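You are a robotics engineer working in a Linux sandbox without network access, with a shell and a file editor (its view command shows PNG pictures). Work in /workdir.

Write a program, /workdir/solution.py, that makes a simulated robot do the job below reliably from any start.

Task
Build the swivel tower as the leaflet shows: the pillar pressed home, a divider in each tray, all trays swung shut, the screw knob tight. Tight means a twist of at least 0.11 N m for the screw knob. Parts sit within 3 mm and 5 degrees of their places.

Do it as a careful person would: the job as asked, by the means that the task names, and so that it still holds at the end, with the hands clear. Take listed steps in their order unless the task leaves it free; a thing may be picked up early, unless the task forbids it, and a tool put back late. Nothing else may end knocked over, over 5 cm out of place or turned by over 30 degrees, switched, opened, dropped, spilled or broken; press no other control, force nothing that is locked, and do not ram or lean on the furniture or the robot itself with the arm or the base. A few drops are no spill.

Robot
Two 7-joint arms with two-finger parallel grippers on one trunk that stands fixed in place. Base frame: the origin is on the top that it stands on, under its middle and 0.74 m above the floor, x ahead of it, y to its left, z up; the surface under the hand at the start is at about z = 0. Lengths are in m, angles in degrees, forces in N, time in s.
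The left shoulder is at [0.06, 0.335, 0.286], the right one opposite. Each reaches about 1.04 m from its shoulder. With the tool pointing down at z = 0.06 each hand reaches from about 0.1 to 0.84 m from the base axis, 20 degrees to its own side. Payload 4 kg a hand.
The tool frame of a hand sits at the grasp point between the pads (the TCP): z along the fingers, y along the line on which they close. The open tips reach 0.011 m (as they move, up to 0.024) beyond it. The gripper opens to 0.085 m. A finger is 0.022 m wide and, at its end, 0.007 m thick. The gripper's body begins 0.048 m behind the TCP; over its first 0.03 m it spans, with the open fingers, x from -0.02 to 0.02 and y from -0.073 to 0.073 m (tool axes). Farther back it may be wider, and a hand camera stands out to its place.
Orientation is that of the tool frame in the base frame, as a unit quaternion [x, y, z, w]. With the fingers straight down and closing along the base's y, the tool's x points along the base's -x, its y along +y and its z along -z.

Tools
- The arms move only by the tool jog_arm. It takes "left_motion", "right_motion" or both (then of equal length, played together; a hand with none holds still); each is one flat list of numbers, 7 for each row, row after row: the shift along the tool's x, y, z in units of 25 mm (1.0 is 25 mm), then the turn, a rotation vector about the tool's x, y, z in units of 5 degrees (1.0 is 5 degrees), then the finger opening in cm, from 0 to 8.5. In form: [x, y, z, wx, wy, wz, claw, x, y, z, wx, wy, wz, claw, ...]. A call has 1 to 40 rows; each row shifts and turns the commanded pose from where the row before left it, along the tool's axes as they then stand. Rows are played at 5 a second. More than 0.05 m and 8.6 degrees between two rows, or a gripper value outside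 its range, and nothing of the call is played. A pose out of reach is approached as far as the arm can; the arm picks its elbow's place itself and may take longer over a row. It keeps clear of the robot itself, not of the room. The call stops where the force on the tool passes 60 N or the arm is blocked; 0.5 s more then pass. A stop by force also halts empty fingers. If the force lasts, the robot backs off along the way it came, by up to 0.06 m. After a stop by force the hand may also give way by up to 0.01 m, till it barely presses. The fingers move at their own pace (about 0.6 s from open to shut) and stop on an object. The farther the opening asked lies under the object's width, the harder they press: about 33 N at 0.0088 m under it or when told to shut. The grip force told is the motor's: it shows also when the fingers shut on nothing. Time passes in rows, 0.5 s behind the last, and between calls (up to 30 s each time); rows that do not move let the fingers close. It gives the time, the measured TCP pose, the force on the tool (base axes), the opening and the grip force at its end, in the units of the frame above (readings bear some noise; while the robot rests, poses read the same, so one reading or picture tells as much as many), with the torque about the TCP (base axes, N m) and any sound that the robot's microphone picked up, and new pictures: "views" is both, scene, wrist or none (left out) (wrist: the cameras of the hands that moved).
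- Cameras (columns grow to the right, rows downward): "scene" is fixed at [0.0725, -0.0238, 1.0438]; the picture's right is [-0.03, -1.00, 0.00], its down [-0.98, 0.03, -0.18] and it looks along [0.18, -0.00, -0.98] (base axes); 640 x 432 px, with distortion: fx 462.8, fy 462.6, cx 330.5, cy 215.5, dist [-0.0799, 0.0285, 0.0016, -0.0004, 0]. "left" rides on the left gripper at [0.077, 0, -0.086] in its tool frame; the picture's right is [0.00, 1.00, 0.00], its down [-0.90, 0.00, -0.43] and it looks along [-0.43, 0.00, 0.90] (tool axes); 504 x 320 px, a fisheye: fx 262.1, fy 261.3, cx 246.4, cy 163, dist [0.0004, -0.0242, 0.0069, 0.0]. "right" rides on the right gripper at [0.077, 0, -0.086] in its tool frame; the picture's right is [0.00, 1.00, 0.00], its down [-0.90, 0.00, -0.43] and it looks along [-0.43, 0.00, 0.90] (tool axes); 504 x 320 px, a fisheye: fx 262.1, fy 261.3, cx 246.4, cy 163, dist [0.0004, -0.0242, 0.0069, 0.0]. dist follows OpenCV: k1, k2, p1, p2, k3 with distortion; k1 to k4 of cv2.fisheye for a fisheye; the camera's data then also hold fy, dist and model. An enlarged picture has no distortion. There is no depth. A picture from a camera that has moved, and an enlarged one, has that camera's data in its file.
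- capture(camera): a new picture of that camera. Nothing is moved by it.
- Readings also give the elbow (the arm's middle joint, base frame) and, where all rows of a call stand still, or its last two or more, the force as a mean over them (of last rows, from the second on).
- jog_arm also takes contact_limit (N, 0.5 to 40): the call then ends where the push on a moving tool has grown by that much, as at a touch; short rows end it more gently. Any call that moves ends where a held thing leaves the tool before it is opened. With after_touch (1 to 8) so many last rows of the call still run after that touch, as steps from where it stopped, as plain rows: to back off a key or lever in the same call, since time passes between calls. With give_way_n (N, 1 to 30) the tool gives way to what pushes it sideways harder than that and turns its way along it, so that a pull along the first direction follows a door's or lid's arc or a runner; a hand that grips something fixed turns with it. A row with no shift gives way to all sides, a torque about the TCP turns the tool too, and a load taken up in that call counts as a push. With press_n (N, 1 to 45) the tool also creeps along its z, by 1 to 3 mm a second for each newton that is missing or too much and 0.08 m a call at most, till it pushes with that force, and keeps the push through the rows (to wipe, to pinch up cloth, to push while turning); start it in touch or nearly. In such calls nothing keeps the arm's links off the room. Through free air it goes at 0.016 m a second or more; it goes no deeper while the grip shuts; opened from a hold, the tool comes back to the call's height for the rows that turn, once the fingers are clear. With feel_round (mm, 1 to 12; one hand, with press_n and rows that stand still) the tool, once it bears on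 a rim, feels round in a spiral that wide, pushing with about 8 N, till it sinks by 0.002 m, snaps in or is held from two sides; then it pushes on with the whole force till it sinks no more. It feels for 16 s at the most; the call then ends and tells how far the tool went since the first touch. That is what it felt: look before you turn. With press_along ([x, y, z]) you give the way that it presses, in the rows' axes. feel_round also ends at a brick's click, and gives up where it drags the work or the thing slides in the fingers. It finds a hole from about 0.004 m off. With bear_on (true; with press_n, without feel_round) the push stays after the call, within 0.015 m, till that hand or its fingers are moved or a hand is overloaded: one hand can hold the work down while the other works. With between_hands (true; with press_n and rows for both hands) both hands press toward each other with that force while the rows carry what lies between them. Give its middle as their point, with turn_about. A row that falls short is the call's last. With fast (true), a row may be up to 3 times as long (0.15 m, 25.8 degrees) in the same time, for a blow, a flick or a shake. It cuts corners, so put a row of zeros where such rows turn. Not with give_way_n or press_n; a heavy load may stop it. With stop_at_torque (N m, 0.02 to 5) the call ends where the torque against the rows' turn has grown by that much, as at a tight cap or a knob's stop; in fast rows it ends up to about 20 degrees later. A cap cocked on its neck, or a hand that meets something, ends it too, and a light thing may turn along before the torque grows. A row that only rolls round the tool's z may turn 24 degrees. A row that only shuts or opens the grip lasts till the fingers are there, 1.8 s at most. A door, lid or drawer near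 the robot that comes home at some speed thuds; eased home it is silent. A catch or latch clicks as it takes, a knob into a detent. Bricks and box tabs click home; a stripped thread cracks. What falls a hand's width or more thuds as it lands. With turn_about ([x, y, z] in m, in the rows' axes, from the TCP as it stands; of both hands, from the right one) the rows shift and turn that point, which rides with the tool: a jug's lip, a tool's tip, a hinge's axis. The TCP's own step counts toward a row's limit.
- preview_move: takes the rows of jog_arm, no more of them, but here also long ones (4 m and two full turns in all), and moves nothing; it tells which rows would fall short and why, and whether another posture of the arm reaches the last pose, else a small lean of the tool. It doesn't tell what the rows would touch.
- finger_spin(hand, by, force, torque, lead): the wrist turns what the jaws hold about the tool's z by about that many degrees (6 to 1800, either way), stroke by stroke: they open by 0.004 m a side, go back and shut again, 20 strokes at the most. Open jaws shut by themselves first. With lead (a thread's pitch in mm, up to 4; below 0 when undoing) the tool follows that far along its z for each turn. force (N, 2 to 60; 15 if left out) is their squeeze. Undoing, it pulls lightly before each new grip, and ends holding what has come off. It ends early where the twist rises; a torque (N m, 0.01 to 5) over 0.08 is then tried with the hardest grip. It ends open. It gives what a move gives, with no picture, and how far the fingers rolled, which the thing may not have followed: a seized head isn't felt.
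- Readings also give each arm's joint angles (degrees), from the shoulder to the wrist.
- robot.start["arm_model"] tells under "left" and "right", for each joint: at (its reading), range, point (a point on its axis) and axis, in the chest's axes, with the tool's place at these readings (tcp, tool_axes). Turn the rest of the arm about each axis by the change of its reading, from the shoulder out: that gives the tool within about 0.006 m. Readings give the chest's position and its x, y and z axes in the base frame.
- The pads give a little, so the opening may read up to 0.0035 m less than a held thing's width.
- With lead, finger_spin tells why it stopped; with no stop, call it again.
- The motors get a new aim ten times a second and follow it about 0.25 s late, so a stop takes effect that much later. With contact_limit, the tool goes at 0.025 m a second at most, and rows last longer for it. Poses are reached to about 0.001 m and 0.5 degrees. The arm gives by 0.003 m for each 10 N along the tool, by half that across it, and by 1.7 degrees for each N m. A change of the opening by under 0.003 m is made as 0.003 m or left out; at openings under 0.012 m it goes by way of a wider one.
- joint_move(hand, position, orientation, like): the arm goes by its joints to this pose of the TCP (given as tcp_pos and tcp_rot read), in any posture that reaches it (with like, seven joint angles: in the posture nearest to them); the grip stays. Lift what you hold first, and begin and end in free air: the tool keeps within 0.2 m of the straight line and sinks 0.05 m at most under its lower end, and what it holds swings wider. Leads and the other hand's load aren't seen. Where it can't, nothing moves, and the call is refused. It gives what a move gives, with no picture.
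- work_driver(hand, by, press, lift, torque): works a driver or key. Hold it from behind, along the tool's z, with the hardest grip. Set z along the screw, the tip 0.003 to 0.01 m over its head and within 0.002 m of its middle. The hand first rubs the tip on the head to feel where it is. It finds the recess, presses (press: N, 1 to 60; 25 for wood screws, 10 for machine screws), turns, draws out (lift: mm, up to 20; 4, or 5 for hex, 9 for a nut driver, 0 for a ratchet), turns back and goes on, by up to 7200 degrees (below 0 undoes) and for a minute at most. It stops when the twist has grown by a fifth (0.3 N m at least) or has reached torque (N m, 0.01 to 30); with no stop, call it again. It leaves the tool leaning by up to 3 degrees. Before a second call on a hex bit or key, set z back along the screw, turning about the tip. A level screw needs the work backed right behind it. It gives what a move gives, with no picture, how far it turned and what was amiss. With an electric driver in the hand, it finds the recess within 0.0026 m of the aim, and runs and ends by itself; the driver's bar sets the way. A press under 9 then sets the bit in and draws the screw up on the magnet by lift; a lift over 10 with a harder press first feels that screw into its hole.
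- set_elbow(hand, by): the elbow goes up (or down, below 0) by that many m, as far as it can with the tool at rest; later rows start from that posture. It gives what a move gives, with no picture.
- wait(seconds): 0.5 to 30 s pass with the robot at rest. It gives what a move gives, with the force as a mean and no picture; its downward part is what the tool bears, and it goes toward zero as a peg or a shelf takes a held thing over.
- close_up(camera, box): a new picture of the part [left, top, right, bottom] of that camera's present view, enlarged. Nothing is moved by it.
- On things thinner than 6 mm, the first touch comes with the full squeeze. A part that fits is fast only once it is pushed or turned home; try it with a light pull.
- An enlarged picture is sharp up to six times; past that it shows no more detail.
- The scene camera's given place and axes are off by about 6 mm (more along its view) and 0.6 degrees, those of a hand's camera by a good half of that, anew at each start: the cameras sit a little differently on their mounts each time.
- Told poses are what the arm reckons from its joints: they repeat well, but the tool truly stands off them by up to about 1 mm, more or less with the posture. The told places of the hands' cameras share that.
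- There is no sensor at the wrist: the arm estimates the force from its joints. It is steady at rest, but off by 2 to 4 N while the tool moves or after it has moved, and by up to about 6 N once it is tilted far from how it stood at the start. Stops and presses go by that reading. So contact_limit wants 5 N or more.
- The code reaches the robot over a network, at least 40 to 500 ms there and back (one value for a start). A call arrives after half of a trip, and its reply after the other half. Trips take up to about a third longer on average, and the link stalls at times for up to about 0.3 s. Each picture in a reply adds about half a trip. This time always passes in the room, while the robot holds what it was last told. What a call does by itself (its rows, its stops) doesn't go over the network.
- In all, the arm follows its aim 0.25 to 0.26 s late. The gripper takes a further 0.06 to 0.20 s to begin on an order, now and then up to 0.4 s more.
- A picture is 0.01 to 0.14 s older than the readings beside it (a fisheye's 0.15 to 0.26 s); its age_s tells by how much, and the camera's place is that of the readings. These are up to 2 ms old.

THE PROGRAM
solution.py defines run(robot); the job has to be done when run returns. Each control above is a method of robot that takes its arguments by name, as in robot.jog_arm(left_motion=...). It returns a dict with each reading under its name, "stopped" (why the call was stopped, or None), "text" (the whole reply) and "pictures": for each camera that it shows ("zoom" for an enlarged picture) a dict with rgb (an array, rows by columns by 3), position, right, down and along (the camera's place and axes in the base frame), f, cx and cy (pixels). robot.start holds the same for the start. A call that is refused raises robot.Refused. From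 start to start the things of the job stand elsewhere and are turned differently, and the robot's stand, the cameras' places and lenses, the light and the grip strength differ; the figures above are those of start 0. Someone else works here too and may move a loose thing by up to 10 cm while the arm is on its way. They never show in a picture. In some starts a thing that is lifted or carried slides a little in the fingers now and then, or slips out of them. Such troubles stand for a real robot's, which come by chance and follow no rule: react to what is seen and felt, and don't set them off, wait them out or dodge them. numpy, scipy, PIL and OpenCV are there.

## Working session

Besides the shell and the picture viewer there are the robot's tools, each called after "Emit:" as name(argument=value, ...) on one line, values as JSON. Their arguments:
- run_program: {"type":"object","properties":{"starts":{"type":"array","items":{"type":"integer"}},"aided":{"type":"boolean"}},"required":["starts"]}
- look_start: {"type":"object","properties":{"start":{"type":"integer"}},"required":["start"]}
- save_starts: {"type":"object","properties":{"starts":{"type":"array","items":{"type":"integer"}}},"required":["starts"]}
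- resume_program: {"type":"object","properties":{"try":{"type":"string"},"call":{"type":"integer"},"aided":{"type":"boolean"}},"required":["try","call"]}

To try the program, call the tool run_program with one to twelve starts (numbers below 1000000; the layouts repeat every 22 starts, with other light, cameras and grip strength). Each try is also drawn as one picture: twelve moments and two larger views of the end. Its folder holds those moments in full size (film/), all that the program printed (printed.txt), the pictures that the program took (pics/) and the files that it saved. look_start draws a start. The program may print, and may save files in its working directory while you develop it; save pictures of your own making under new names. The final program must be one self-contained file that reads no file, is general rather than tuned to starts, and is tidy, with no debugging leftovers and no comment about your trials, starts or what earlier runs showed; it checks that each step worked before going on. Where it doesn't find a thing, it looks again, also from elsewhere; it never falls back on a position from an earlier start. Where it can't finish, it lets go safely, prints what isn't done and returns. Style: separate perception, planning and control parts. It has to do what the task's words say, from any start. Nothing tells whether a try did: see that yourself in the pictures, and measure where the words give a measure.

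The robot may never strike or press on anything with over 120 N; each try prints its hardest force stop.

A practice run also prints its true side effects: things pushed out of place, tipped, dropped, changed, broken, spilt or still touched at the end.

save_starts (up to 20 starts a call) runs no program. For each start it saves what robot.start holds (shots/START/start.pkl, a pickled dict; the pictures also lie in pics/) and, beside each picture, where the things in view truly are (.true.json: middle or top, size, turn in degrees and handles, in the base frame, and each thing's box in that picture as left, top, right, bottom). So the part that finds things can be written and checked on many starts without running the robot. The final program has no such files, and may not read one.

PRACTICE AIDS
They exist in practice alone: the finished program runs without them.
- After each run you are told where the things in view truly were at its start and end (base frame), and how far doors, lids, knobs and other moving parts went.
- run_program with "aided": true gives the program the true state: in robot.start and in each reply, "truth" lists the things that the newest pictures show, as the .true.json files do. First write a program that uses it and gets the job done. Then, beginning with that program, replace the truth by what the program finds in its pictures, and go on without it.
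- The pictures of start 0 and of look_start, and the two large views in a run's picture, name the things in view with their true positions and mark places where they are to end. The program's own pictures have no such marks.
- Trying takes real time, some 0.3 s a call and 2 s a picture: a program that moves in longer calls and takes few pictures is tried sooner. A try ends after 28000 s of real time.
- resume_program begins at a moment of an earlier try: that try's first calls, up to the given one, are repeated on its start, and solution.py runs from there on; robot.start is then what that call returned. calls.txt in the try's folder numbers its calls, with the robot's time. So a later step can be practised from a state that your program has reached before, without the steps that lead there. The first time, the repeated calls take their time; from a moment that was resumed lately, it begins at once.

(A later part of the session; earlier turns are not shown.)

Emit:
run_program(starts=[0,2,5,12], aided=true)

```text
start 0: the program ran to its end; ended at 706 s after 350 calls; force stops 0; side effects: none; picture: runs/009_start0/film.png
truly, at the start (base frame, m): tower foot middle [0.259, -0.058, 0.076], turned 17.0 degrees; blue round tray middle [0.276, -0.271, 0.012], turned -22.0 degrees; white divider middle [0.48, -0.233, 0.018], turned 0.0 degrees; green round tray middle [0.207, 0.213, 0.012], turned -80.0 degrees; white divider middle [0.48, -0.259, 0.018], turned 0.0 degrees; yellow round tray middle [0.396, -0.148, 0.012], turned -1.0 degrees; white divider middle [0.48, -0.285, 0.018], turned 0.0 degrees; orange round tray middle [0.266, 0.096, 0.012], turned -78.0 degrees; white divider middle [0.48, -0.311, 0.018], turned 0.0 degrees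; red round tray middle [0.449, 0.125, 0.012], turned 102.0 degrees; white divider middle [0.48, -0.337, 0.018], turned 0.0 degrees; tower lid middle [0.419, -0.006, 0.012], turned -77.0 degrees; white pillar middle [0.475, -0.13, 0.068], turned -90.0 degrees; screw knob middle [0.379, -0.297, 0.011], turned 85.0 degrees; leaflet middle [0.639, -0.09, 0.133], turned -90.0 degrees; jute twine reel middle [0.395, 0.215, 0.022], turned -90.0 degrees
truly, at the end (base frame, m): tower foot middle [0.258, -0.057, 0.076], turned 16.0 degrees; blue round tray middle [0.266, -0.058, 0.027], turned 18.0 degrees; green round tray middle [0.266, -0.058, 0.051], turned 18.0 degrees; white divider middle [0.268, -0.064, 0.052], turned -162.0 degrees; yellow round tray middle [0.396, -0.149, 0.012], turned -2.0 degrees; white divider middle [0.48, -0.285, 0.018], turned 0.0 degrees; orange round tray middle [0.266, 0.096, 0.012], turned -78.0 degrees; white divider middle [0.48, -0.311, 0.018], turned 0.0 degrees; red round tray middle [0.449, 0.125, 0.012], turned 102.0 degrees; white divider middle [0.48, -0.337, 0.018], turned 0.0 degrees; tower lid middle [0.419, -0.006, 0.012], turned -77.0 degrees; white pillar middle [0.219, -0.078, 0.08], turned -58.0 degrees; screw knob middle [0.379, -0.297, 0.011], turned 85.0 degrees; leaflet middle [0.639, -0.09, 0.133], turned -90.0 degrees; big cardboard bundle middle [0.465, 0.47, 0.018], turned -90.0 degrees; sloping panel middle [0.355, -0.437, 0.043], turned -90.0 degrees
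divider of the green tray: it met something above its place
yellow tray: the foot is nowhere to be seen
yellow tray: the tower is not plainly seen
yellow tray: the tower is not plainly seen
yellow tray: the tower is not plainly seen
yellow tray: the foot is nowhere to be seen
yellow tray: the foot is nowhere to be seen
Stopped, as the yellow tray would not go into its place. Not done: yellow tray, divider of the yellow tray, orange tray, divider of the orange tray, red tray, divider of the red tray, lid, knob.

start 2: the program ran to its end; ended at 482 s after 252 calls; force stops 0; side effects: none; picture: runs/009_start2/film.png
truly, at the start (base frame, m): tower foot middle [0.193, 0.019, 0.076], turned 37.0 degrees; blue round tray middle [0.206, -0.16, 0.012], turned -154.0 degrees; white divider middle [0.48, -0.133, 0.018], turned 0.0 degrees; green round tray middle [0.249, 0.329, 0.012], turned 61.0 degrees; white divider middle [0.48, -0.159, 0.018], turned 0.0 degrees; yellow round tray middle [0.335, -0.188, 0.012], turned -165.0 degrees; white divider middle [0.48, -0.185, 0.018], turned 0.0 degrees; orange round tray middle [0.245, 0.193, 0.012], turned -69.0 degrees; white divider middle [0.48, -0.211, 0.018], turned 0.0 degrees; red round tray middle [0.391, 0.219, 0.012], turned 88.0 degrees; white divider middle [0.48, -0.237, 0.018], turned 0.0 degrees; tower lid middle [0.435, 0.101, 0.012], turned -87.0 degrees; white pillar middle [0.475, -0.03, 0.068], turned -90.0 degrees; screw knob middle [0.332, 0.011, 0.011], turned -168.0 degrees; jute twine reel middle [0.395, 0.315, 0.022], turned -90.0 degrees; leaflet middle [0.645, 0.028, 0.133], turned -90.0 degrees
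truly, at the end (base frame, m): tower foot middle [0.188, -0.016, 0.076], turned 86.0 degrees; blue round tray middle [0.206, -0.16, 0.012], turned -154.0 degrees; white divider middle [0.48, -0.133, 0.018], turned 0.0 degrees; green round tray middle [0.249, 0.329, 0.012], turned 61.0 degrees; white divider middle [0.48, -0.159, 0.018], turned 0.0 degrees; yellow round tray middle [0.335, -0.188, 0.012], turned -165.0 degrees; white divider middle [0.48, -0.185, 0.018], turned 0.0 degrees; orange round tray middle [0.245, 0.193, 0.012], turned -69.0 degrees; white divider middle [0.48, -0.211, 0.018], turned 0.0 degrees; red round tray middle [0.391, 0.219, 0.012], turned 88.0 degrees; white divider middle [0.48, -0.237, 0.018], turned 0.0 degrees; tower lid middle [0.435, 0.101, 0.012], turned -87.0 degrees; white pillar middle [0.194, -0.06, 0.08], turned -100.0 degrees; screw knob middle [0.332, 0.011, 0.011], turned -168.0 degrees; jute twine reel middle [0.395, 0.315, 0.022], turned -90.0 degrees; black thread reel middle [0.225, -0.29, 0.017], turned -90.0 degrees
pillar: it does not sit right
pillar: the foot is nowhere to be seen
pillar: the foot is nowhere to be seen
pillar: the foot is nowhere to be seen
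pillar: the foot is nowhere to be seen
pillar: the foot is nowhere to be seen
Stopped, as the pillar would not go into its place. Not done: pillar, blue tray, divider of the blue tray, green tray, divider of the green tray, yellow tray, divider of the yellow tray, orange tray, divider of the orange tray, red tray, divider of the red tray, lid, knob.

start 5: the program ran to its end; ended at 169 s after 105 calls; force stops 0; side effects: none; picture: runs/009_start5/film.png
truly, at the start (base frame, m): tower foot middle [0.298, 0.027, 0.076], turned -98.0 degrees; blue round tray middle [0.175, -0.141, 0.012], turned -101.0 degrees; white divider middle [0.48, -0.133, 0.018], turned 0.0 degrees; green round tray middle [0.215, 0.33, 0.012], turned -7.0 degrees; white divider middle [0.48, -0.159, 0.018], turned 0.0 degrees; yellow round tray middle [0.333, -0.188, 0.012], turned -142.0 degrees; white divider middle [0.48, -0.185, 0.018], turned 0.0 degrees; orange round tray middle [0.229, 0.173, 0.012], turned -83.0 degrees; white divider middle [0.48, -0.211, 0.018], turned 0.0 degrees; red round tray middle [0.414, 0.194, 0.012], turned -96.0 degrees; white divider middle [0.48, -0.237, 0.018], turned 0.0 degrees; tower lid middle [0.457, 0.068, 0.012], turned -100.0 degrees; white pillar middle [0.475, -0.03, 0.068], turned -90.0 degrees; screw knob middle [0.161, 0.057, 0.011], turned -24.0 degrees; jute twine reel middle [0.395, 0.315, 0.022], turned -90.0 degrees; leaflet middle [0.639, 0.01, 0.133], turned -90.0 degrees
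truly, at the end (base frame, m): tower foot middle [0.299, 0.027, 0.076], turned -97.0 degrees; blue round tray middle [0.296, 0.022, 0.027], turned -98.0 degrees; white divider middle [0.482, -0.134, 0.018], turned 0.0 degrees; green round tray middle [0.215, 0.33, 0.012], turned -7.0 degrees; white divider middle [0.48, -0.159, 0.018], turned 0.0 degrees; yellow round tray middle [0.333, -0.188, 0.012], turned -142.0 degrees; white divider middle [0.48, -0.185, 0.018], turned 0.0 degrees; orange round tray middle [0.229, 0.173, 0.012], turned -83.0 degrees; white divider middle [0.48, -0.211, 0.018], turned 0.0 degrees; red round tray middle [0.414, 0.194, 0.012], turned -96.0 degrees; white divider middle [0.48, -0.237, 0.018], turned 0.0 degrees; tower lid middle [0.457, 0.068, 0.012], turned -100.0 degrees; white pillar middle [0.296, 0.071, 0.08], turned -97.0 degrees; screw knob middle [0.161, 0.057, 0.011], turned -24.0 degrees; leaflet middle [0.639, 0.01, 0.133], turned -90.0 degrees; jute twine reel middle [0.395, 0.315, 0.022], turned -90.0 degrees
divider of the blue tray: it met something above its place
divider of the blue tray: it met something above its place
divider of the blue tray: the right arm has no free way
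divider of the blue tray: the right arm has no free way
divider of the blue tray: the right arm has no free way
divider of the blue tray: the right arm has no free way
Stopped, as the divider of the blue tray would not go into its place. Not done: divider of the blue tray, green tray, divider of the green tray, yellow tray, divider of the yellow tray, orange tray, divider of the orange tray, red tray, divider of the red tray, lid, knob.

start 12: the program ran to its end; ended at 222 s after 131 calls; force stops 0; side effects: none; picture: runs/009_start12/film.png
truly, at the start (base frame, m): tower foot middle [0.229, -0.074, 0.076], turned 15.0 degrees; blue round tray middle [0.055, -0.162, 0.012], turned 12.0 degrees; white divider middle [0.48, -0.233, 0.018], turned 0.0 degrees; green round tray middle [0.279, 0.23, 0.012], turned 180.0 degrees; white divider middle [0.48, -0.259, 0.018], turned 0.0 degrees; yellow round tray middle [0.352, -0.293, 0.012], turned -167.0 degrees; white divider middle [0.48, -0.285, 0.018], turned 0.0 degrees; orange round tray middle [0.196, 0.106, 0.012], turned -102.0 degrees; white divider middle [0.48, -0.311, 0.018], turned 0.0 degrees; red round tray middle [0.356, 0.097, 0.012], turned -96.0 degrees; white divider middle [0.48, -0.337, 0.018], turned 0.0 degrees; tower lid middle [0.462, -0.038, 0.012], turned 19.0 degrees; white pillar middle [0.475, -0.13, 0.068], turned -90.0 degrees; screw knob middle [0.399, -0.17, 0.011], turned -168.0 degrees; leaflet middle [0.642, -0.084, 0.133], turned -90.0 degrees; jute twine reel middle [0.395, 0.215, 0.022], turned -90.0 degrees
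truly, at the end (base frame, m): tower foot middle [0.229, -0.075, 0.076], turned 15.0 degrees; blue round tray middle [0.236, -0.076, 0.027], turned 15.0 degrees; green round tray middle [0.236, -0.076, 0.051], turned 16.0 degrees; white divider middle [0.237, -0.082, 0.052], turned -164.0 degrees; yellow round tray middle [0.352, -0.293, 0.012], turned -167.0 degrees; white divider middle [0.48, -0.285, 0.018], turned 0.0 degrees; orange round tray middle [0.196, 0.106, 0.012], turned -102.0 degrees; white divider middle [0.48, -0.311, 0.018], turned 0.0 degrees; red round tray middle [0.356, 0.097, 0.012], turned -96.0 degrees; white divider middle [0.48, -0.337, 0.018], turned 0.0 degrees; tower lid middle [0.462, -0.038, 0.012], turned 19.0 degrees; white pillar middle [0.19, -0.094, 0.08], turned -121.0 degrees; screw knob middle [0.399, -0.17, 0.011], turned -168.0 degrees; sloping panel middle [0.355, -0.539, 0.043], turned -90.0 degrees; sloping panel middle [0.355, -0.505, 0.043], turned -90.0 degrees; sloping panel middle [0.355, -0.471, 0.043], turned -90.0 degrees
divider of the green tray: it does not sit right
divider of the green tray: no arm can bring it to its place
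divider of the green tray: no arm can bring it to its place
divider of the green tray: no arm can bring it to its place
divider of the green tray: no arm can bring it to its place
divider of the green tray: no arm can bring it to its place
Stopped, as the divider of the green tray would not go into its place. Not done: divider of the green tray, yellow tray, divider of the yellow tray, orange tray, divider of the orange tray, red tray, divider of the red tray, lid, knob.
```

```bash
cd /workdir; wc -l src/*; ls dev runs
```

```text
   21 src/00_head.py
  149 src/10_geometry.py
  180 src/20_shapes.py
  505 src/30_perception.py
  495 src/40_planning.py
  155 src/50_control.py
  443 src/60_job.py
 1948 total
dev:
cal003.pkl
core.py
kin.py
layouts.py
lib0.py
lib1.py
m0.png
m12.png
m18.png
m6.png
mock.py
mockall.sh
mont.py
rec.py
rect.py
show.py
t1.py
t10.py
t11.py
t12.py
t13.py
t14.py
t2.py
t3.py
t4.py
t5.py
t6.py
t7.py
t8.py
t9.py
util.py
v.png
v1.png
why.py
why2.py

runs:
002_start0
003_start0
004_start0
005_start0
006_start0
007_start0
008_start1
008_start10
008_start2
008_start3
008_start4
008_start5
008_start6
008_start7
008_start8
008_start9
009_start0
009_start12
009_start2
009_start5
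```

```bash
cd /workdir; cat src/00_head* src/10_* src/20_*
```

```text
"""Builds the swivel tower: pillar, five trays with a divider each, lid and screw knob.

The file has five parts: geometry, the shapes of the parts and of the hand, perception
(outlines fitted to pictures), planning (grips and arm routes), control (the robot's calls),
and then the job that ties them together.  Lengths are in metres and angles in degrees.
"""
import colorsys
import functools
import itertools
from dataclasses import dataclass, field

import cv2
import numpy as np
from scipy.spatial.distance import cdist
from scipy.spatial.transform import Rotation

MM = 0.001


class Trouble(Exception):
    """A step did not work; the message says how."""


# ======================================================================================
# Geometry
# ======================================================================================

inv = np.linalg.inv
norm = np.linalg.norm


def shift(x=0.0, y=0.0, z=0.0):
    pose = np.eye(4)
    pose[:3, 3] = x, y, z
    return pose


def turn(vector):
    """The pose of a rotation vector given in radians."""
    pose = np.eye(4)
    pose[:3, :3] = cv2.Rodrigues(np.array(vector, float))[0]
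    return pose


def turn_x(angle):
    return turn([np.radians(angle), 0, 0])


def turn_y(angle):
    return turn([0, np.radians(angle), 0])


def turn_z(angle):
    return turn([0, 0, np.radians(angle)])


def rotation_vector(pose):
    return Rotation.from_matrix(pose[:3, :3]).as_rotvec()


def nudge(step):
    """The pose of a small step: three shifts and a rotation vector."""
    return shift(*step[:3]) @ turn(step[3:])


def step_between(start, end):
    change = inv(start) @ end
    return np.r_[change[:3, 3], rotation_vector(change)]


def place(pose, points):
    return np.asarray(points, float) @ pose[:3, :3].T + pose[:3, 3]


def yaw_of(pose):
    return np.degrees(np.arctan2(pose[1, 0], pose[0, 0]))


def tilt_of(pose):
    return np.degrees(np.arccos(np.clip(pose[2, 2], -1, 1)))


def wrap(angle):
    return (angle + 180) % 360 - 180


def apart(a, b):
    """The level distance between two poses."""
    return norm(a[:2, 3] - b[:2, 3])


def levelled(pose, height=0.0):
    """The pose without its tilt, at a given height."""
    return shift(*pose[:2, 3], height) @ turn_z(yaw_of(pose))


def unit(vectors):
    return vectors / (norm(vectors, axis=-1, keepdims=True) + 1e-12)


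DOWN = turn_y(180)


@dataclass
class Solid:
    """A box, or a cylinder along its own z, round the origin of `pose`."""
    pose: np.ndarray
    half: np.ndarray
    round: bool = False

    def moved(self, pose):
        return Solid(pose @ self.pose, self.half, self.round)

    def local(self, points):
        return (points - self.pose[:3, 3]) @ self.pose[:3, :3]

    def distance(self, points):
        """Signed distances of points from the surface."""
        p = self.local(points)
        if self.round:
            out = np.stack([np.hypot(p[..., 0], p[..., 1]), abs(p[..., 2])], -1) - self.half[1:]
        else:
            out = abs(p) - self.half
        return norm(np.maximum(out, 0), axis=-1) + np.minimum(out.max(-1), 0)

    def hides(self, eye, points, depth=1.5 * MM):
        """Whether the sight line to each point runs through more than `depth` of the solid."""
        start = self.local(eye)
        ray = self.local(points) - start + 1e-12
        low, high = (-self.half - start) / ray, (self.half - start) / ray
        enter, leave = np.minimum(low, high).max(-1), np.maximum(low, high).min(-1)
        if self.round:
            a, b = (ray[..., :2] ** 2).sum(-1), ray[..., :2] @ start[:2]
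            root = np.sqrt(np.maximum(b * b - a * (start[:2] @ start[:2] - self.half[0] ** 2), 0))
            enter, leave = np.maximum(enter, (-b - root) / a), np.minimum(leave, (-b + root) / a)
        return (np.minimum(leave, 1) - np.maximum(enter, 0)) * norm(ray, axis=-1) > depth

    def surface(self, spacing):
        """Points spread over the surface."""
        ticks = [np.linspace(-1, 1, int(np.ceil(2 * h / spacing)) + 1) for h in self.half]
        grid = np.stack(np.meshgrid(*ticks), -1).reshape(-1, 3)
        grid = grid[abs(grid).max(1) == 1]
        if self.round:
            grid[:, :2] = unit(grid[:, :2]) * abs(grid[:, :2]).max(1, keepdims=True)
        return place(self.pose, grid * self.half)


def box(x, y, z):
    """A box from its three spans in millimetres."""
    spans = np.array([x, y, z], float) * MM
    return Solid(shift(*spans.mean(1)), abs(spans[:, 1] - spans[:, 0]) / 2)


def cylinder(radius, z, at=(0, 0)):
    """An upright cylinder, in millimetres."""
    half = np.array([radius, radius, abs(z[1] - z[0]) / 2]) * MM
    return Solid(shift(at[0] * MM, at[1] * MM, np.mean(z) * MM), half, True)


def bar(start, end, width, thickness):
    """A box between two (y, z) points that is `width` wide along x, in millimetres."""
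    start, end = np.array(start, float), np.array(end, float)
    angle = np.degrees(np.arctan2(*(end - start)[::-1]))
    half = np.array([width, norm(end - start), thickness]) / 2 * MM
    return Solid(shift(0, *(start + end) / 2 * MM) @ turn_x(angle), half)


def clearance(points, solids):
    """The least distance between points and solids."""
    return min((solid.distance(points).min() for solid in solids), default=1.0)


# ======================================================================================
# Shapes of the parts and of the hand (in millimetres)
#
# Foot, trays, dividers and lid share one frame: the origin is under the middle of a tray,
# y points to the rod and -x to the pillar.
# ======================================================================================

ROD_AT, PEG_AT = (0, 52), (-49.5, 0)
ROD, PEG = shift(0, ROD_AT[1] * MM), shift(PEG_AT[0] * MM)
FOOT_TOP, TRAY_HEIGHT, TRAY_FLOOR = 15 * MM, 24 * MM, 3 * MM
ROD_SHOULDER, STUD_TOP, PEG_TOP = 140 * MM, 152 * MM, 29 * MM
STAND_TOP, SLOT_FLOOR, SLOT_PITCH = 4 * MM, 8 * MM, 26 * MM
LID_SEAT, KNOB_SEAT = 132 * MM, 139 * MM
TRAY_HUES = {"blue tray": 220, "green tray": 135, "yellow tray": 47, "orange tray": 23,
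             "red tray": 1}


def arc(radius, z, at=(0, 0), span=(0, 360), white=0, spacing=4):
    """Edge samples (point, direction, white) along a level circle.

    `white` is 1 where the inner side is the whiter one, -1 for the outer side, 0 if unknown.
    """
    length = np.radians(span[1] - span[0])
    count = max(int(np.ceil(length * radius / spacing)), int(np.ceil(length * 2.5)))
    angle = np.radians(span[0]) + (np.arange(count) + 0.5) * length / count
    c, s, one = np.cos(angle), np.sin(angle), np.ones(count)
    points = np.stack([at[0] + radius * c, at[1] + radius * s, z * one], 1) * MM
    return np.c_[points, -s, c, 0 * one, white * one]


def line(start, end, white=0, spacing=4):
    """Edge samples along a line; `white` is 1 where its left side is the whiter one."""
    start, end = np.array(start, float), np.array(end, float)
    count = int(np.ceil(norm(end - start) / spacing))
    points = start + ((np.arange(count) + 0.5) / count)[:, None] * (end - start)
    return np.c_[points * MM, np.tile(np.r_[unit(end - start), white], (count, 1))]


def rectangle(width, length, z, at=(0, 0), corner=0, white=0):
    """Edge samples round a level rectangle with rounded corners."""
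    x, y = width / 2 - corner, length / 2 - corner
    centres = np.array([(x, y), (-x, y), (-x, -y), (x, -y)]) + at
    edges = []
    for k, out in enumerate(np.array([(0, 1), (-1, 0), (0, -1), (1, 0)]) * corner):
        edges.append(line([*centres[k] + out, z], [*centres[(k + 1) % 4] + out, z], white))
        if corner:
            edges.append(arc(corner, z, centres[k], (90 * k, 90 * k + 90), white))
    return np.vstack(edges)


@dataclass
class Post:
    """A bare upright cylinder, which shows as two lines."""
    radius: float
    span: tuple
    at: tuple = (0, 0)

    def samples(self, eye):
        toward = eye[:2] / MM - self.at
        lean = np.arccos(min(self.radius / norm(toward), 1))
        angles = np.arctan2(toward[1], toward[0]) + np.array([lean, -lean])
        sides = np.array(self.at) + self.radius * np.c_[np.cos(angles), np.sin(angles)]
        return np.vstack([line([*side, self.span[0]], [*side, self.span[1]]) for side in sides])


@dataclass
class Cap:
    """A short upright cylinder with rounded edges, which shows as one closed curve."""
    radius: float
    span: tuple
    rounding: float

    def samples(self, eye):
        ring = arc(self.radius - self.rounding, np.mean(self.span), spacing=1.5)
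        points, out = ring[:, :3], unit(ring[:, :3] * [1, 1, 0])
        sight = unit(eye - points)
        normal = unit(out * sight[:, 2:] - np.outer((out * sight).sum(1), [0, 0, 1]))
        rise = np.sign(normal[:, 2]) * (np.ptp(self.span) / 2 - self.rounding)
        points = points + (np.outer(rise, [0, 0, 1]) + normal * self.rounding) * MM
        return np.c_[points, np.cross(sight, normal), ring[:, 6]]


@dataclass(eq=False)
class Shape:
    """What a part looks like and the room that it takes."""
    edges: list                                  # sharp edges, as arrays of samples
    solids: list
    curved: list = field(default_factory=list)   # posts, caps and pieces

    def samples(self, eye):
        """All edge samples as seen from `eye`, a point in the shape's frame."""
        return np.vstack([*self.edges, *(surface.samples(eye) for surface in self.curved)])

    def skin(self):
        """A few points that span the shape."""
        return np.vstack([solid.surface(0.025) for solid in self.solids])


@dataclass
class Piece:
    """The outline of a shape that sits at a pose within another shape."""
    shape: Shape
    pose: np.ndarray

    def samples(self, eye):
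        samples = self.shape.samples(place(inv(self.pose), eye))
        return np.c_[place(self.pose, samples[:, :3]), samples[:, 3:6] @ self.pose[:3, :3].T,
                     samples[:, 6]]


FOOT_MIDDLE = (-6.5, 8.5)
FOOT_OUTLINE = rectangle(124, 126, 15, FOOT_MIDDLE, corner=14.5)
FOOT = Shape(
    [FOOT_OUTLINE, arc(2, 152, ROD_AT, spacing=1.5), arc(3.2, 29, PEG_AT, spacing=2)],
    [box((-68.5, 55.5), (-54.5, 71.5), (0, 15)), cylinder(5, (15, 140), ROD_AT),
     cylinder(3, (140, 151), ROD_AT), cylinder(4, (15, 28), PEG_AT)],
    [Post(5, (18, 137), ROD_AT), Post(3, (142, 150), ROD_AT), Post(4.3, (16, 26), PEG_AT)])

TRAY_RIM = np.vstack([arc(41, 24, span=(105, 435), white=1), arc(37.8, 24, white=-1)])
TRAY_SLEEVE = np.vstack([arc(9.55, 24, ROD_AT, (-50, 230), white=1, spacing=2),
                         arc(5.4, 24, ROD_AT, white=-1, spacing=2)])
RIM = Shape([TRAY_RIM], [])
TRAY = Shape(
    [TRAY_RIM, TRAY_SLEEVE],
    [cylinder(41, (0, 24)), cylinder(9.5, (0, 24), ROD_AT), box((-5, 5), (-49, -41), (7, 17))])

DIVIDER = Shape(
    [line((-37, y, 20), (37, y, 20)) for y in (-1.55, 1.55)]
    + [line((x, -1.2, 20), (x, 1.2, 20), spacing=0.4) for x in (-37, 37)],
    [box((-37, 37), (-1.5, 1.5), (0, 20))])

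SLOT_LINES = np.vstack([line((-37, y, 28), (37, y, 28)) for y in range(-52, 53, 26)])
RACK = Shape([rectangle(90, 128, 14)], [box((-45, 45), (-64, 64), (0, 14))])

STAND_OUTLINE = rectangle(40, 40, 4)
STAND = Shape([STAND_OUTLINE], [box((-20, 20), (-20, 20), (0, 4)), cylinder(4, (4, 18))])

PILLAR = Shape(
    [arc(8, 120.5, spacing=2), arc(2.6, 129, spacing=2), arc(8, 0.3, spacing=1.5)],
    [cylinder(8, (0, 120.5)), cylinder(4, (120.5, 128))],
    [Post(8, (2, 119)), Post(4, (121, 126))])

LID_DISC = np.vstack([arc(42, 7, span=(112, 157)), arc(42, 7, span=(203, 428))])
LID = Shape(
    [LID_DISC, arc(12.5, 7, ROD_AT, (-5, 185), spacing=2), arc(5.4, 7, ROD_AT, spacing=2),
     arc(11, 7, PEG_AT, (85, 275), spacing=2), arc(4.6, 7, PEG_AT, spacing=2), arc(8.6, 24)],
    [cylinder(42, (0, 7)), cylinder(12.5, (3, 7), ROD_AT), cylinder(11, (3, 7), PEG_AT),
     cylinder(8.5, (7, 24))])

KNOB = Shape([], [cylinder(13, (10, 19)), cylinder(9, (0, 21))], [Cap(14, (8, 21), 3)])


def finger_reach(gap):
    """How far the finger tips stand beyond the TCP at an opening."""
    return (np.sqrt(57.15 ** 2 - (gap / MM / 2 - 5.5) ** 2) - 33.2) * MM


def finger_solids(gap):
    """The parts of both fingers that go down round a thing, in the tool frame."""
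    inner, tip = gap / MM / 2, finger_reach(gap) / MM
    return [box((-11, 11), (side * inner, side * (inner + thickness)), span)
            for side in (1, -1)
            for thickness, span in ((6.5, (tip - 7, tip)), (12.5, (tip - 44, tip - 7)))]


def hand_solids(gap):
    """The gripper behind its fingers, with the camera and the wrist, in the tool frame."""
    inner, tip = gap / MM / 2, finger_reach(gap) / MM
    knuckle = 57 + 10 * gap / 0.085
    solids = [box((-30, 30), (-42, 42), (-105, -68)), cylinder(40, (-290, -105)),
              box((-57, -31), (-17, 17), (-125, -87)), box((62, 100), (-14, 14), (-120, -93)),
              box((30, 82), (-48, 48), (-176, -140))]
    for side in (1, -1):
        joint = (side * (inner + 8), tip - 44)
        solids += [bar(joint, (side * 13, -78), 39, 12),
                   bar((side * (inner + 14), tip - 40), (side * knuckle, -62), 27, 14),
                   bar((side * (knuckle + 4), -58), (side * 32, -92), 27, 16)]
    return solids
```

```bash
cd /workdir; sed -n 1,420p src/30_*
```

```text
# ======================================================================================
# Perception
# ======================================================================================

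@dataclass(eq=False)
class Body:
    """A shape at a pose; fits move it along and about the axes of `pivot`, a pose within it."""
    shape: Shape
    pose: np.ndarray
    pivot: np.ndarray = field(default_factory=shift)

    @property
    def frame(self):
        return self.pose @ self.pivot

    def step(self, change):
        self.pose = self.frame @ nudge(change) @ inv(self.pivot)

    def solids(self):
        return [solid.moved(self.pose) for solid in self.shape.solids]

    def skin(self):
        return place(self.pose, self.shape.skin())


def assembly(shown, hidden=()):
    """One shape made of several bodies; the hidden ones add no outlines."""
    return Shape([], [solid for body in (*shown, *hidden) for solid in body.solids()],
                 [Piece(body.shape, body.pose) for body in shown])


class Mount:
    """How a camera truly sits against its told place, and how well that is known."""

    def __init__(self, place_doubt, angle_doubt):
        self.error = np.eye(4)
        self.weight = np.diag(np.repeat([place_doubt, np.radians(angle_doubt)], 3) ** -2.0)


def told_pose(picture):
    """The pose of the camera that took a picture: x to the right, y down, z along the view."""
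    pose = shift(*picture["position"])
    pose[:3, :3] = Rotation.from_matrix(
        np.array([picture[axis] for axis in ("right", "down", "along")]).T).as_matrix()
    return pose


class Camera:
    """The lens of a picture at a told pose; `cover` holds the solids of the hand that carries it."""

    def __init__(self, picture, told, mount, cover):
        self.picture, self.told, self.mount, self.cover = picture, told, mount, cover
        self.size = np.array(picture["rgb"].shape[1::-1])

    @property
    def pose(self):
        return self.told @ self.mount.error

    def project(self, points):
        """The pixels of points, and whether they lie in the picture."""
        picture, pose = self.picture, self.pose
        p = (points - pose[:3, 3]) @ pose[:3, :3]
        flat = p[..., :2] / np.maximum(p[..., 2:], 1e-3)
        square = (flat ** 2).sum(-1, keepdims=True) + 1e-12
        if picture.get("model") == "fisheye":
            angle = np.arctan(np.sqrt(square))
            bend = np.polyval([*picture["dist"][::-1], 1], angle ** 2)
            flat = flat * angle * bend / np.sqrt(square)
        elif picture.get("dist") is not None:
            k1, k2, p1, p2, k3 = picture["dist"]
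            flat = (flat * (np.polyval([k3, k2, k1, 1], square) + 2 * flat @ [[p2], [p1]])
                    + square * [p2, p1])
        focal = [picture["f"], picture.get("fy", picture["f"])]
        pixels = flat * focal + [picture["cx"], picture["cy"]]
        inside = (pixels > 2).all(-1) & (pixels < self.size - 3).all(-1) & (square[..., 0] < 3.2)
        return pixels, inside

    def visible(self, points, solids=()):
        seen, eye = self.project(points)[1], self.pose[:3, 3]
        for solid in [*self.cover, *solids]:
            seen &= ~solid.hides(eye, points)
        return seen


class View(Camera):
    """A camera with the picture that it took."""

    def __init__(self, picture, mount, cover=()):
        super().__init__(picture, told_pose(picture), mount, cover)
        rgb = cv2.GaussianBlur(picture["rgb"].astype(np.float32), (0, 0), 0.6)
        self.colours = np.dstack([rgb, rgb.min(2)])

    def read(self, pixels):
        """Red, green, blue and whiteness at a two-dimensional array of pixels."""
        return cv2.remap(self.colours, pixels.astype(np.float32), None, cv2.INTER_LINEAR,
                         borderMode=cv2.BORDER_REPLICATE)

    def colour(self, points, solids=()):
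        """The median colour of the points in sight, or None if most are hidden."""
        seen = self.visible(points, solids)
        if seen.mean() < 0.5:
            return None
        return np.median(self.read(self.project(points[seen])[0][None])[0, :, :3], axis=0)


class EdgeTrace:
    """The edges that a view shows across the visible samples of a body's outline."""
    STEP = 0.5

    def __init__(self, body, view, solids):
        self.view, self.body = view, body
        eye = place(inv(body.pose), view.pose[:3, 3])
        samples = body.shape.samples(eye)
        points = place(body.pose, samples[:, :3])
        seen = view.visible(points, [*solids, *body.solids()])
        along = samples[:, 3:6] @ body.pose[:3, :3].T
        pixels = view.project(points)[0]
        slope = np.stack([view.project(points + 1e-5 * axis)[0] - pixels
                          for axis in np.eye(3)], -1) / 1e-5
        tangent = np.einsum("nij,nj->ni", slope, along)
        seen &= norm(tangent, axis=1) > 0.2 * norm(slope[:, 0], axis=1)
        self.total, self.count = len(samples), int(seen.sum())
        self.local, self.white = samples[seen, :3], samples[seen, 6]
        self.points, self.pixels, self.tangent = points[seen], pixels[seen], unit(tangent[seen])
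        self.normal = self.tangent[:, ::-1] * [-1, 1]
        self.pull = np.einsum("ni,nij->nj", self.normal, slope[seen])

    def response(self, pose):
        """How far each edge moves, in pixels, per step of whatever has that pose."""
        pull = self.pull @ pose[:3, :3]
        return np.c_[pull, np.cross(place(inv(pose), self.points), pull)]

    def scan(self, reach):
        """Finds the edges within `reach` pixels: their offsets and strengths."""
        ticks = np.arange(-np.ceil(reach / self.STEP) - 3, np.ceil(reach / self.STEP) + 4)
        across = self.pixels[:, None] + (ticks * self.STEP)[:, None] * self.normal[:, None]
        left, middle, right = (self.view.read(across + side * self.tangent[:, None])
                               for side in (-1, 0, 1))
        colour = (left + middle + right) / 3
        rise = colour[:, 2:] - colour[:, :-2]
        slant = norm((right - left)[:, 1:-1, :3], axis=2) / 2 / np.sqrt(3)
        size = np.where(self.white[:, None] == 0, norm(rise[..., :3], axis=2) / np.sqrt(3),
                        np.maximum(rise[..., 3] * -self.white[:, None], 0))
        before, peak, after = size[:, :-2], size[:, 1:-1], size[:, 2:]
        contrast = peak / (colour[:, 2:-2, :3].mean(2) + 25)
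        strength = contrast ** 2 / (contrast ** 2 + 0.05 ** 2)
        strength *= peak ** 2 / (peak ** 2 + (2 * slant[:, 1:-1]) ** 2 + 1e-6)
        self.strength = np.where((peak > before) & (peak >= after), strength, 0)
        bend = np.minimum(before - 2 * peak + after, -1e-6)
        self.offset = (ticks[2:-2] + np.clip((before - after) / (2 * bend), -1, 1)) * self.STEP

    def nearest(self, blur):
        """For each sample, the offset and the weight of the likeliest edge."""
        weight = self.strength * np.exp(-0.5 * (self.offset / blur[:, None]) ** 2)
        best = np.arange(self.count), weight.argmax(1)
        return self.offset[best], weight[best]

    def blur(self, doubt):
        """A doubt in metres as pixels."""
        return np.hypot(norm(self.pull, axis=1) * doubt, 0.6)

    def votes(self, steps, doubt):
        """The support of the edges for each of some small steps of the body."""
        moves = self.response(self.body.frame) @ steps.T
        self.scan(min(abs(moves).max(), 80) + 1)
        sigma = np.median(self.blur(doubt)) / self.STEP
        spread = cv2.GaussianBlur(self.strength.astype(np.float32), (2 * int(3 * sigma) + 1, 1),
                                  sigma) * sigma * np.sqrt(2 * np.pi)
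        width = spread.shape[1]
        index = np.clip(np.rint(moves / self.STEP).astype(int) + width // 2, 0, width - 1)
        return np.take_along_axis(np.minimum(spread, 1), index, 1).sum(0)


def traces_of(body, views, solids):
    traces = (EdgeTrace(body, view, solids) for view in views)
    return [trace for trace in traces if trace.count >= 6]


def in_metres(six):
    """Three lengths in millimetres and three angles in degrees as metres and radians."""
    return np.array(six, float) * np.repeat([MM, np.pi / 180], 3)


def search(body, views, span, solids=(), ticks=15):
    """Moves a body to the best place on a grid of steps within `span` (mm and degrees)."""
    span = in_metres(span)
    axes = [np.linspace(-s, s, ticks) if s else [0] for s in span]
    steps = np.array(list(itertools.product(*axes)))
    doubt = max(span[:3].max(), 0.04 * span[3:].max()) / (ticks - 1)
    traces = traces_of(body, views, solids)
    if traces:
        votes = sum(trace.votes(steps, doubt) for trace in traces)
        votes *= 1 - 0.03 * ((steps / np.maximum(span, 1e-9)) ** 2).sum(1)
        body.step(steps[votes.argmax()])


def refine(bodies, views, freedom, solids=(), mounts=(), doubts=(1.0, 0.6, 0.4, 0.25)):
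    """Fits bodies to the edges next to their outlines, and with them the given mounts.

    `freedom` tells how far a body may be off along and about its axes (mm and degrees).
    """
    size = 6 * (len(bodies) + len(mounts))
    stiffness = np.diag(np.maximum(in_metres(freedom), 1e-7) ** -2.0)
    starts = [body.frame for body in bodies] + [mount.error for mount in mounts]
    priors = [stiffness] * len(bodies) + [mount.weight for mount in mounts]
    for doubt in doubts:
        matrix, vector = np.zeros((size, size)), np.zeros(size)
        now = [body.frame for body in bodies] + [mount.error for mount in mounts]
        for k, prior in enumerate(priors):
            matrix[6 * k:6 * k + 6, 6 * k:6 * k + 6] = prior
            vector[6 * k:6 * k + 6] = prior @ step_between(now[k], starts[k])
        for k, body in enumerate(bodies):
            others = [s for other in bodies if other is not body for s in other.solids()]
            for trace in traces_of(body, views, [*solids, *others]):
                blur = trace.blur(doubt * MM)
                trace.scan(2.5 * blur.max())
                offset, weight = trace.nearest(blur)
                rows = np.zeros((trace.count, size))
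                rows[:, 6 * k:6 * k + 6] = trace.response(body.frame)
                if trace.view.mount in mounts:
                    m = 6 * (len(bodies) + mounts.index(trace.view.mount))
                    rows[:, m:m + 6] = -trace.response(trace.view.pose)
                weight = weight / trace.blur(0.3 * MM) ** 2
                matrix += rows.T @ (rows * weight[:, None])
                vector += rows.T @ (offset * weight)
        step = np.linalg.solve(matrix, vector).reshape(-1, 6)
        for body, change in zip(bodies, step):
            body.step(change)
        for mount, change in zip(mounts, step[len(bodies):]):
            mount.error = mount.error @ nudge(change)


def support(body, view, solids=()):
    """The share of a body's visible outline that lies on edges, and the share that is visible."""
    trace = EdgeTrace(body, view, solids)
    if trace.count < 6:
        return 0.0, 0.0
    blur = trace.blur(0.4 * MM)
    trace.scan(2 * blur.max())
    return trace.nearest(blur)[1].mean(), trace.count / trace.total


def agreement(body, views, solids=(), least_seen=0.4):
    """The mean support of the three best views that show enough of a body."""
    found = [support(body, view, solids) for view in views]
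    shares = [share for share, seen in found if seen > least_seen]
    return np.mean(sorted(shares)[-3:]) if shares else 0.0


def hue_of(body, views, samples):
    """The hue and the saturation at some samples of a body, from all views that show them."""
    colours = [view.colour(place(body.pose, samples[:, :3])) for view in views]
    colours = [colour / (colour.max() + 10) for colour in colours if colour is not None]
    if not colours:
        return 0.0, 0.0
    hue, saturation, _ = colorsys.rgb_to_hsv(*np.median(colours, axis=0))
    return 360 * hue, saturation


def chequering(divider, view, solids, span):
    """Looks up to `span` mm beside a divider for the light and dark squares of its top edge.

    Gives how plainly they show and how far to the side they are.
    """
    x, y = np.meshgrid(np.arange(-34, 34.1, 0.5), np.arange(-span - 0.8, span + 0.9, 0.4))
    points = place(divider.pose, np.dstack([x, y, np.full(x.shape, 20)]) * MM)
    shade = np.log(view.read(view.project(points)[0])[..., :3].mean(2) + 8)
    shade[~view.visible(points, solids)] = np.nan
    across = shade[4:] - shade[:-4]
    change = np.ma.masked_invalid(abs(across[:, 7:] - across[:, :-7]))
    scores = np.where(change.count(1) >= 30, np.ma.median(change, axis=1).filled(0), 0)
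    best = np.convolve(scores, np.ones(3), "same").argmax()
    return scores[best], y[best + 2, 0] * MM


class Plan:
    """The directions of the edges that some views show, laid out on a level plane."""
    CELL = 2 * MM

    def __init__(self, views, height, region, solids=()):
        self.corner, far = np.array(region, float)
        coarse = np.ceil((far - self.corner) / (4 * self.CELL)).astype(int)
        x, y = (self.corner[k] + (4 * np.arange(coarse[k]) + 1.5) * self.CELL for k in (0, 1))
        points = np.dstack([*np.meshgrid(x, y), np.full(coarse[::-1], height)])
        total, self.field = 1e-3, 0
        for view in views:
            pixels = view.project(points)[0]
            detail = np.minimum(*(norm(np.gradient(pixels, axis=k), axis=2) for k in (0, 1))) / 4
            weight = view.visible(points, solids) * np.minimum(detail, 1.3) ** 3
            weight = cv2.resize(cv2.erode(weight, None), None, fx=4, fy=4)[..., None]
            colour = view.read(cv2.resize(pixels, None, fx=4, fy=4))[..., :3]
            colour = cv2.GaussianBlur(np.log(colour + 20), (0, 0), 0.6)
            dx, dy = (cv2.Sobel(colour, -1, *order, scale=0.125) for order in ((1, 0), (0, 1)))
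            xx, yy, xy = (cv2.transform(product, np.ones((1, 3)) / 3)
                          for product in (dx * dx, dy * dy, dx * dy))
            self.field += weight * np.dstack([yy - xx, -2 * xy]) / (xx + yy + 0.03 ** 2)[..., None]
            total += weight
        self.field = (self.field / total).astype(np.float32)

    def template(self, outline, yaw):
        """The cells of a turned outline and the directions expected there."""
        cells = np.rint(place(turn_z(yaw), outline[:, :3])[:, :2] / self.CELL).astype(int)
        x, y = place(turn_z(yaw), outline[:, 3:6]).T[:2]
        return cells, np.c_[x * x - y * y, 2 * x * y] / len(outline)

    def match(self, outline, yaw):
        """How well a turned outline fits at each cell."""
        cells, directions = self.template(outline, yaw)
        half = abs(cells).max()
        kernel = np.zeros((2 * half + 1, 2 * half + 1, 2), np.float32)
        np.add.at(kernel, (cells[:, 1] + half, cells[:, 0] + half), directions)
        return sum(cv2.filter2D(self.field[..., k], -1, kernel[..., k],
                                borderType=cv2.BORDER_CONSTANT) for k in (0, 1))

    def peaks(self, outline, yaws, count):
        """The poses at which an outline fits best, the best first."""
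        scores = np.array([self.match(outline, yaw) for yaw in yaws])
        best = scores.max(0)
        rows, columns = np.nonzero((best == cv2.dilate(best, np.ones((15, 15)))) & (best > 0.15))
        order = np.argsort(-best[rows, columns])[:count]
        return [shift(*self.corner + np.array([c, r]) * self.CELL)
                @ turn_z(yaws[scores[:, r, c].argmax()])
                for r, c in zip(rows[order], columns[order])]

    def heading(self, outline, pose):
        """The pose, turned on the spot to where an outline fits best."""
        centre = np.rint((pose[:2, 3] - self.corner) / self.CELL).astype(int)

        def score(yaw):
            cells, directions = self.template(outline, yaw)
            column, row = np.clip(cells + centre, 0, np.array(self.field.shape[1::-1]) - 1).T
            return (self.field[row, column] * directions).sum()

        return shift(*pose[:3, 3]) @ turn_z(max(range(0, 360, 3), key=score))


class Finder:
    """Finds the parts that stand on the table, within a region that some views show."""

    def __init__(self, views, region, solids=()):
        self.views, self.region, self.solids, self.plans = views, region, list(solids), {}

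    def plan(self, height):
        if height not in self.plans:
            self.plans[height] = Plan(self.views, height * MM, self.region, self.solids)
        return self.plans[height]

    def settle(self, shape, pose, turning=4):
        """A body fitted on the table near a pose, and how well the views agree with it."""
        body = Body(shape, pose)
        views = sorted((view for view in self.views if view.visible(pose[None, :3, 3]).all()),
                       key=lambda view: norm(view.pose[:3, 3] - pose[:3, 3])
                       / view.picture["f"])[:4] or self.views
        search(body, views, (3, 3, 0, 0, 0, turning), self.solids, ticks=7)
        refine([body], views, (3, 3, 0, 0, 0, turning), self.solids, doubts=(0.8, 0.5, 0.3))
        return agreement(body, views, self.solids, 0.25), body

    @staticmethod
    def best(found, least):
        score, body = max(found, key=lambda item: item[0], default=(0, None))
        return body if score >= least else None

    def rims(self):
        return [Body(RIM, pose) for pose in self.plan(24).peaks(TRAY_RIM, [0], 5)]

    def find(self, name):
        """A part by its name, or None."""
        if name in TRAY_HUES:
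            return self.best([(score, body) for score, body, colour in self.trays
                              if colour == name], 0.33)
        return {"foot": self.foot, "rack": self.rack, "pillar": self.pillar, "lid": self.lid,
                "knob": self.knob}[name]()

    def trays(self):
        """What may be trays, each with its score and its name by its colour."""
        plan, found = self.plan(24), []
        for pose in plan.peaks(TRAY_RIM, [0], 9):
            score, body = self.settle(TRAY, plan.heading(TRAY_SLEEVE, pose))
            hue, saturation = hue_of(body, self.views, arc(18, 3))
            name = min(TRAY_HUES, key=lambda name: abs(wrap(TRAY_HUES[name] - hue)))
            if saturation > 0.2:
                found.append((score, body, name))
        return found

    def lid(self):
        plan = self.plan(6)
        poses = [plan.heading(np.vstack(LID.edges[:-1]), pose)
                 for pose in plan.peaks(arc(42, 7), [0], 9)]
        found = [self.settle(LID, pose) for pose in poses]
        return self.best([(score, body) for score, body in found
                          if 15 < hue_of(body, self.views, arc(26, 7))[0] < 50], 0.55)

    def foot(self, shape=FOOT):
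        square = rectangle(125, 125, 15, corner=14.5)
        centre = shift(*-np.array(FOOT_MIDDLE) * MM)
        return self.best([self.settle(shape, pose @ turn_z(quarter) @ centre)
                          for pose in self.plan(15).peaks(square, range(0, 90, 5), 3)
                          for quarter in range(0, 360, 90)], 0.5)

    def rack(self):
        return self.best([self.settle(RACK, pose)
                          for pose in self.plan(28).peaks(SLOT_LINES, range(0, 180, 6), 4)], 0.45)

    def pillar(self):
        """The pillar on its stand; the pose is that of the stand."""
        shape = assembly([Body(STAND, shift()), Body(PILLAR, shift(z=STAND_TOP))])
        return self.best([self.settle(shape, pose, 8)
                          for pose in self.plan(6).peaks(STAND_OUTLINE, range(0, 90, 10), 8)], 0.35)

    def knob(self):
        found = []
        for pose in self.plan(15).peaks(arc(14, 15, spacing=2), [0], 10):
            score, body = self.settle(KNOB, pose, 0)
            hue, saturation = hue_of(body, self.views, arc(10, 19, spacing=2))
            if 0.1 < saturation < 0.7:
                found.append((score * np.exp(-(wrap(hue - 5) / 24) ** 4), body))
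        return self.best(found, 0.3)
```

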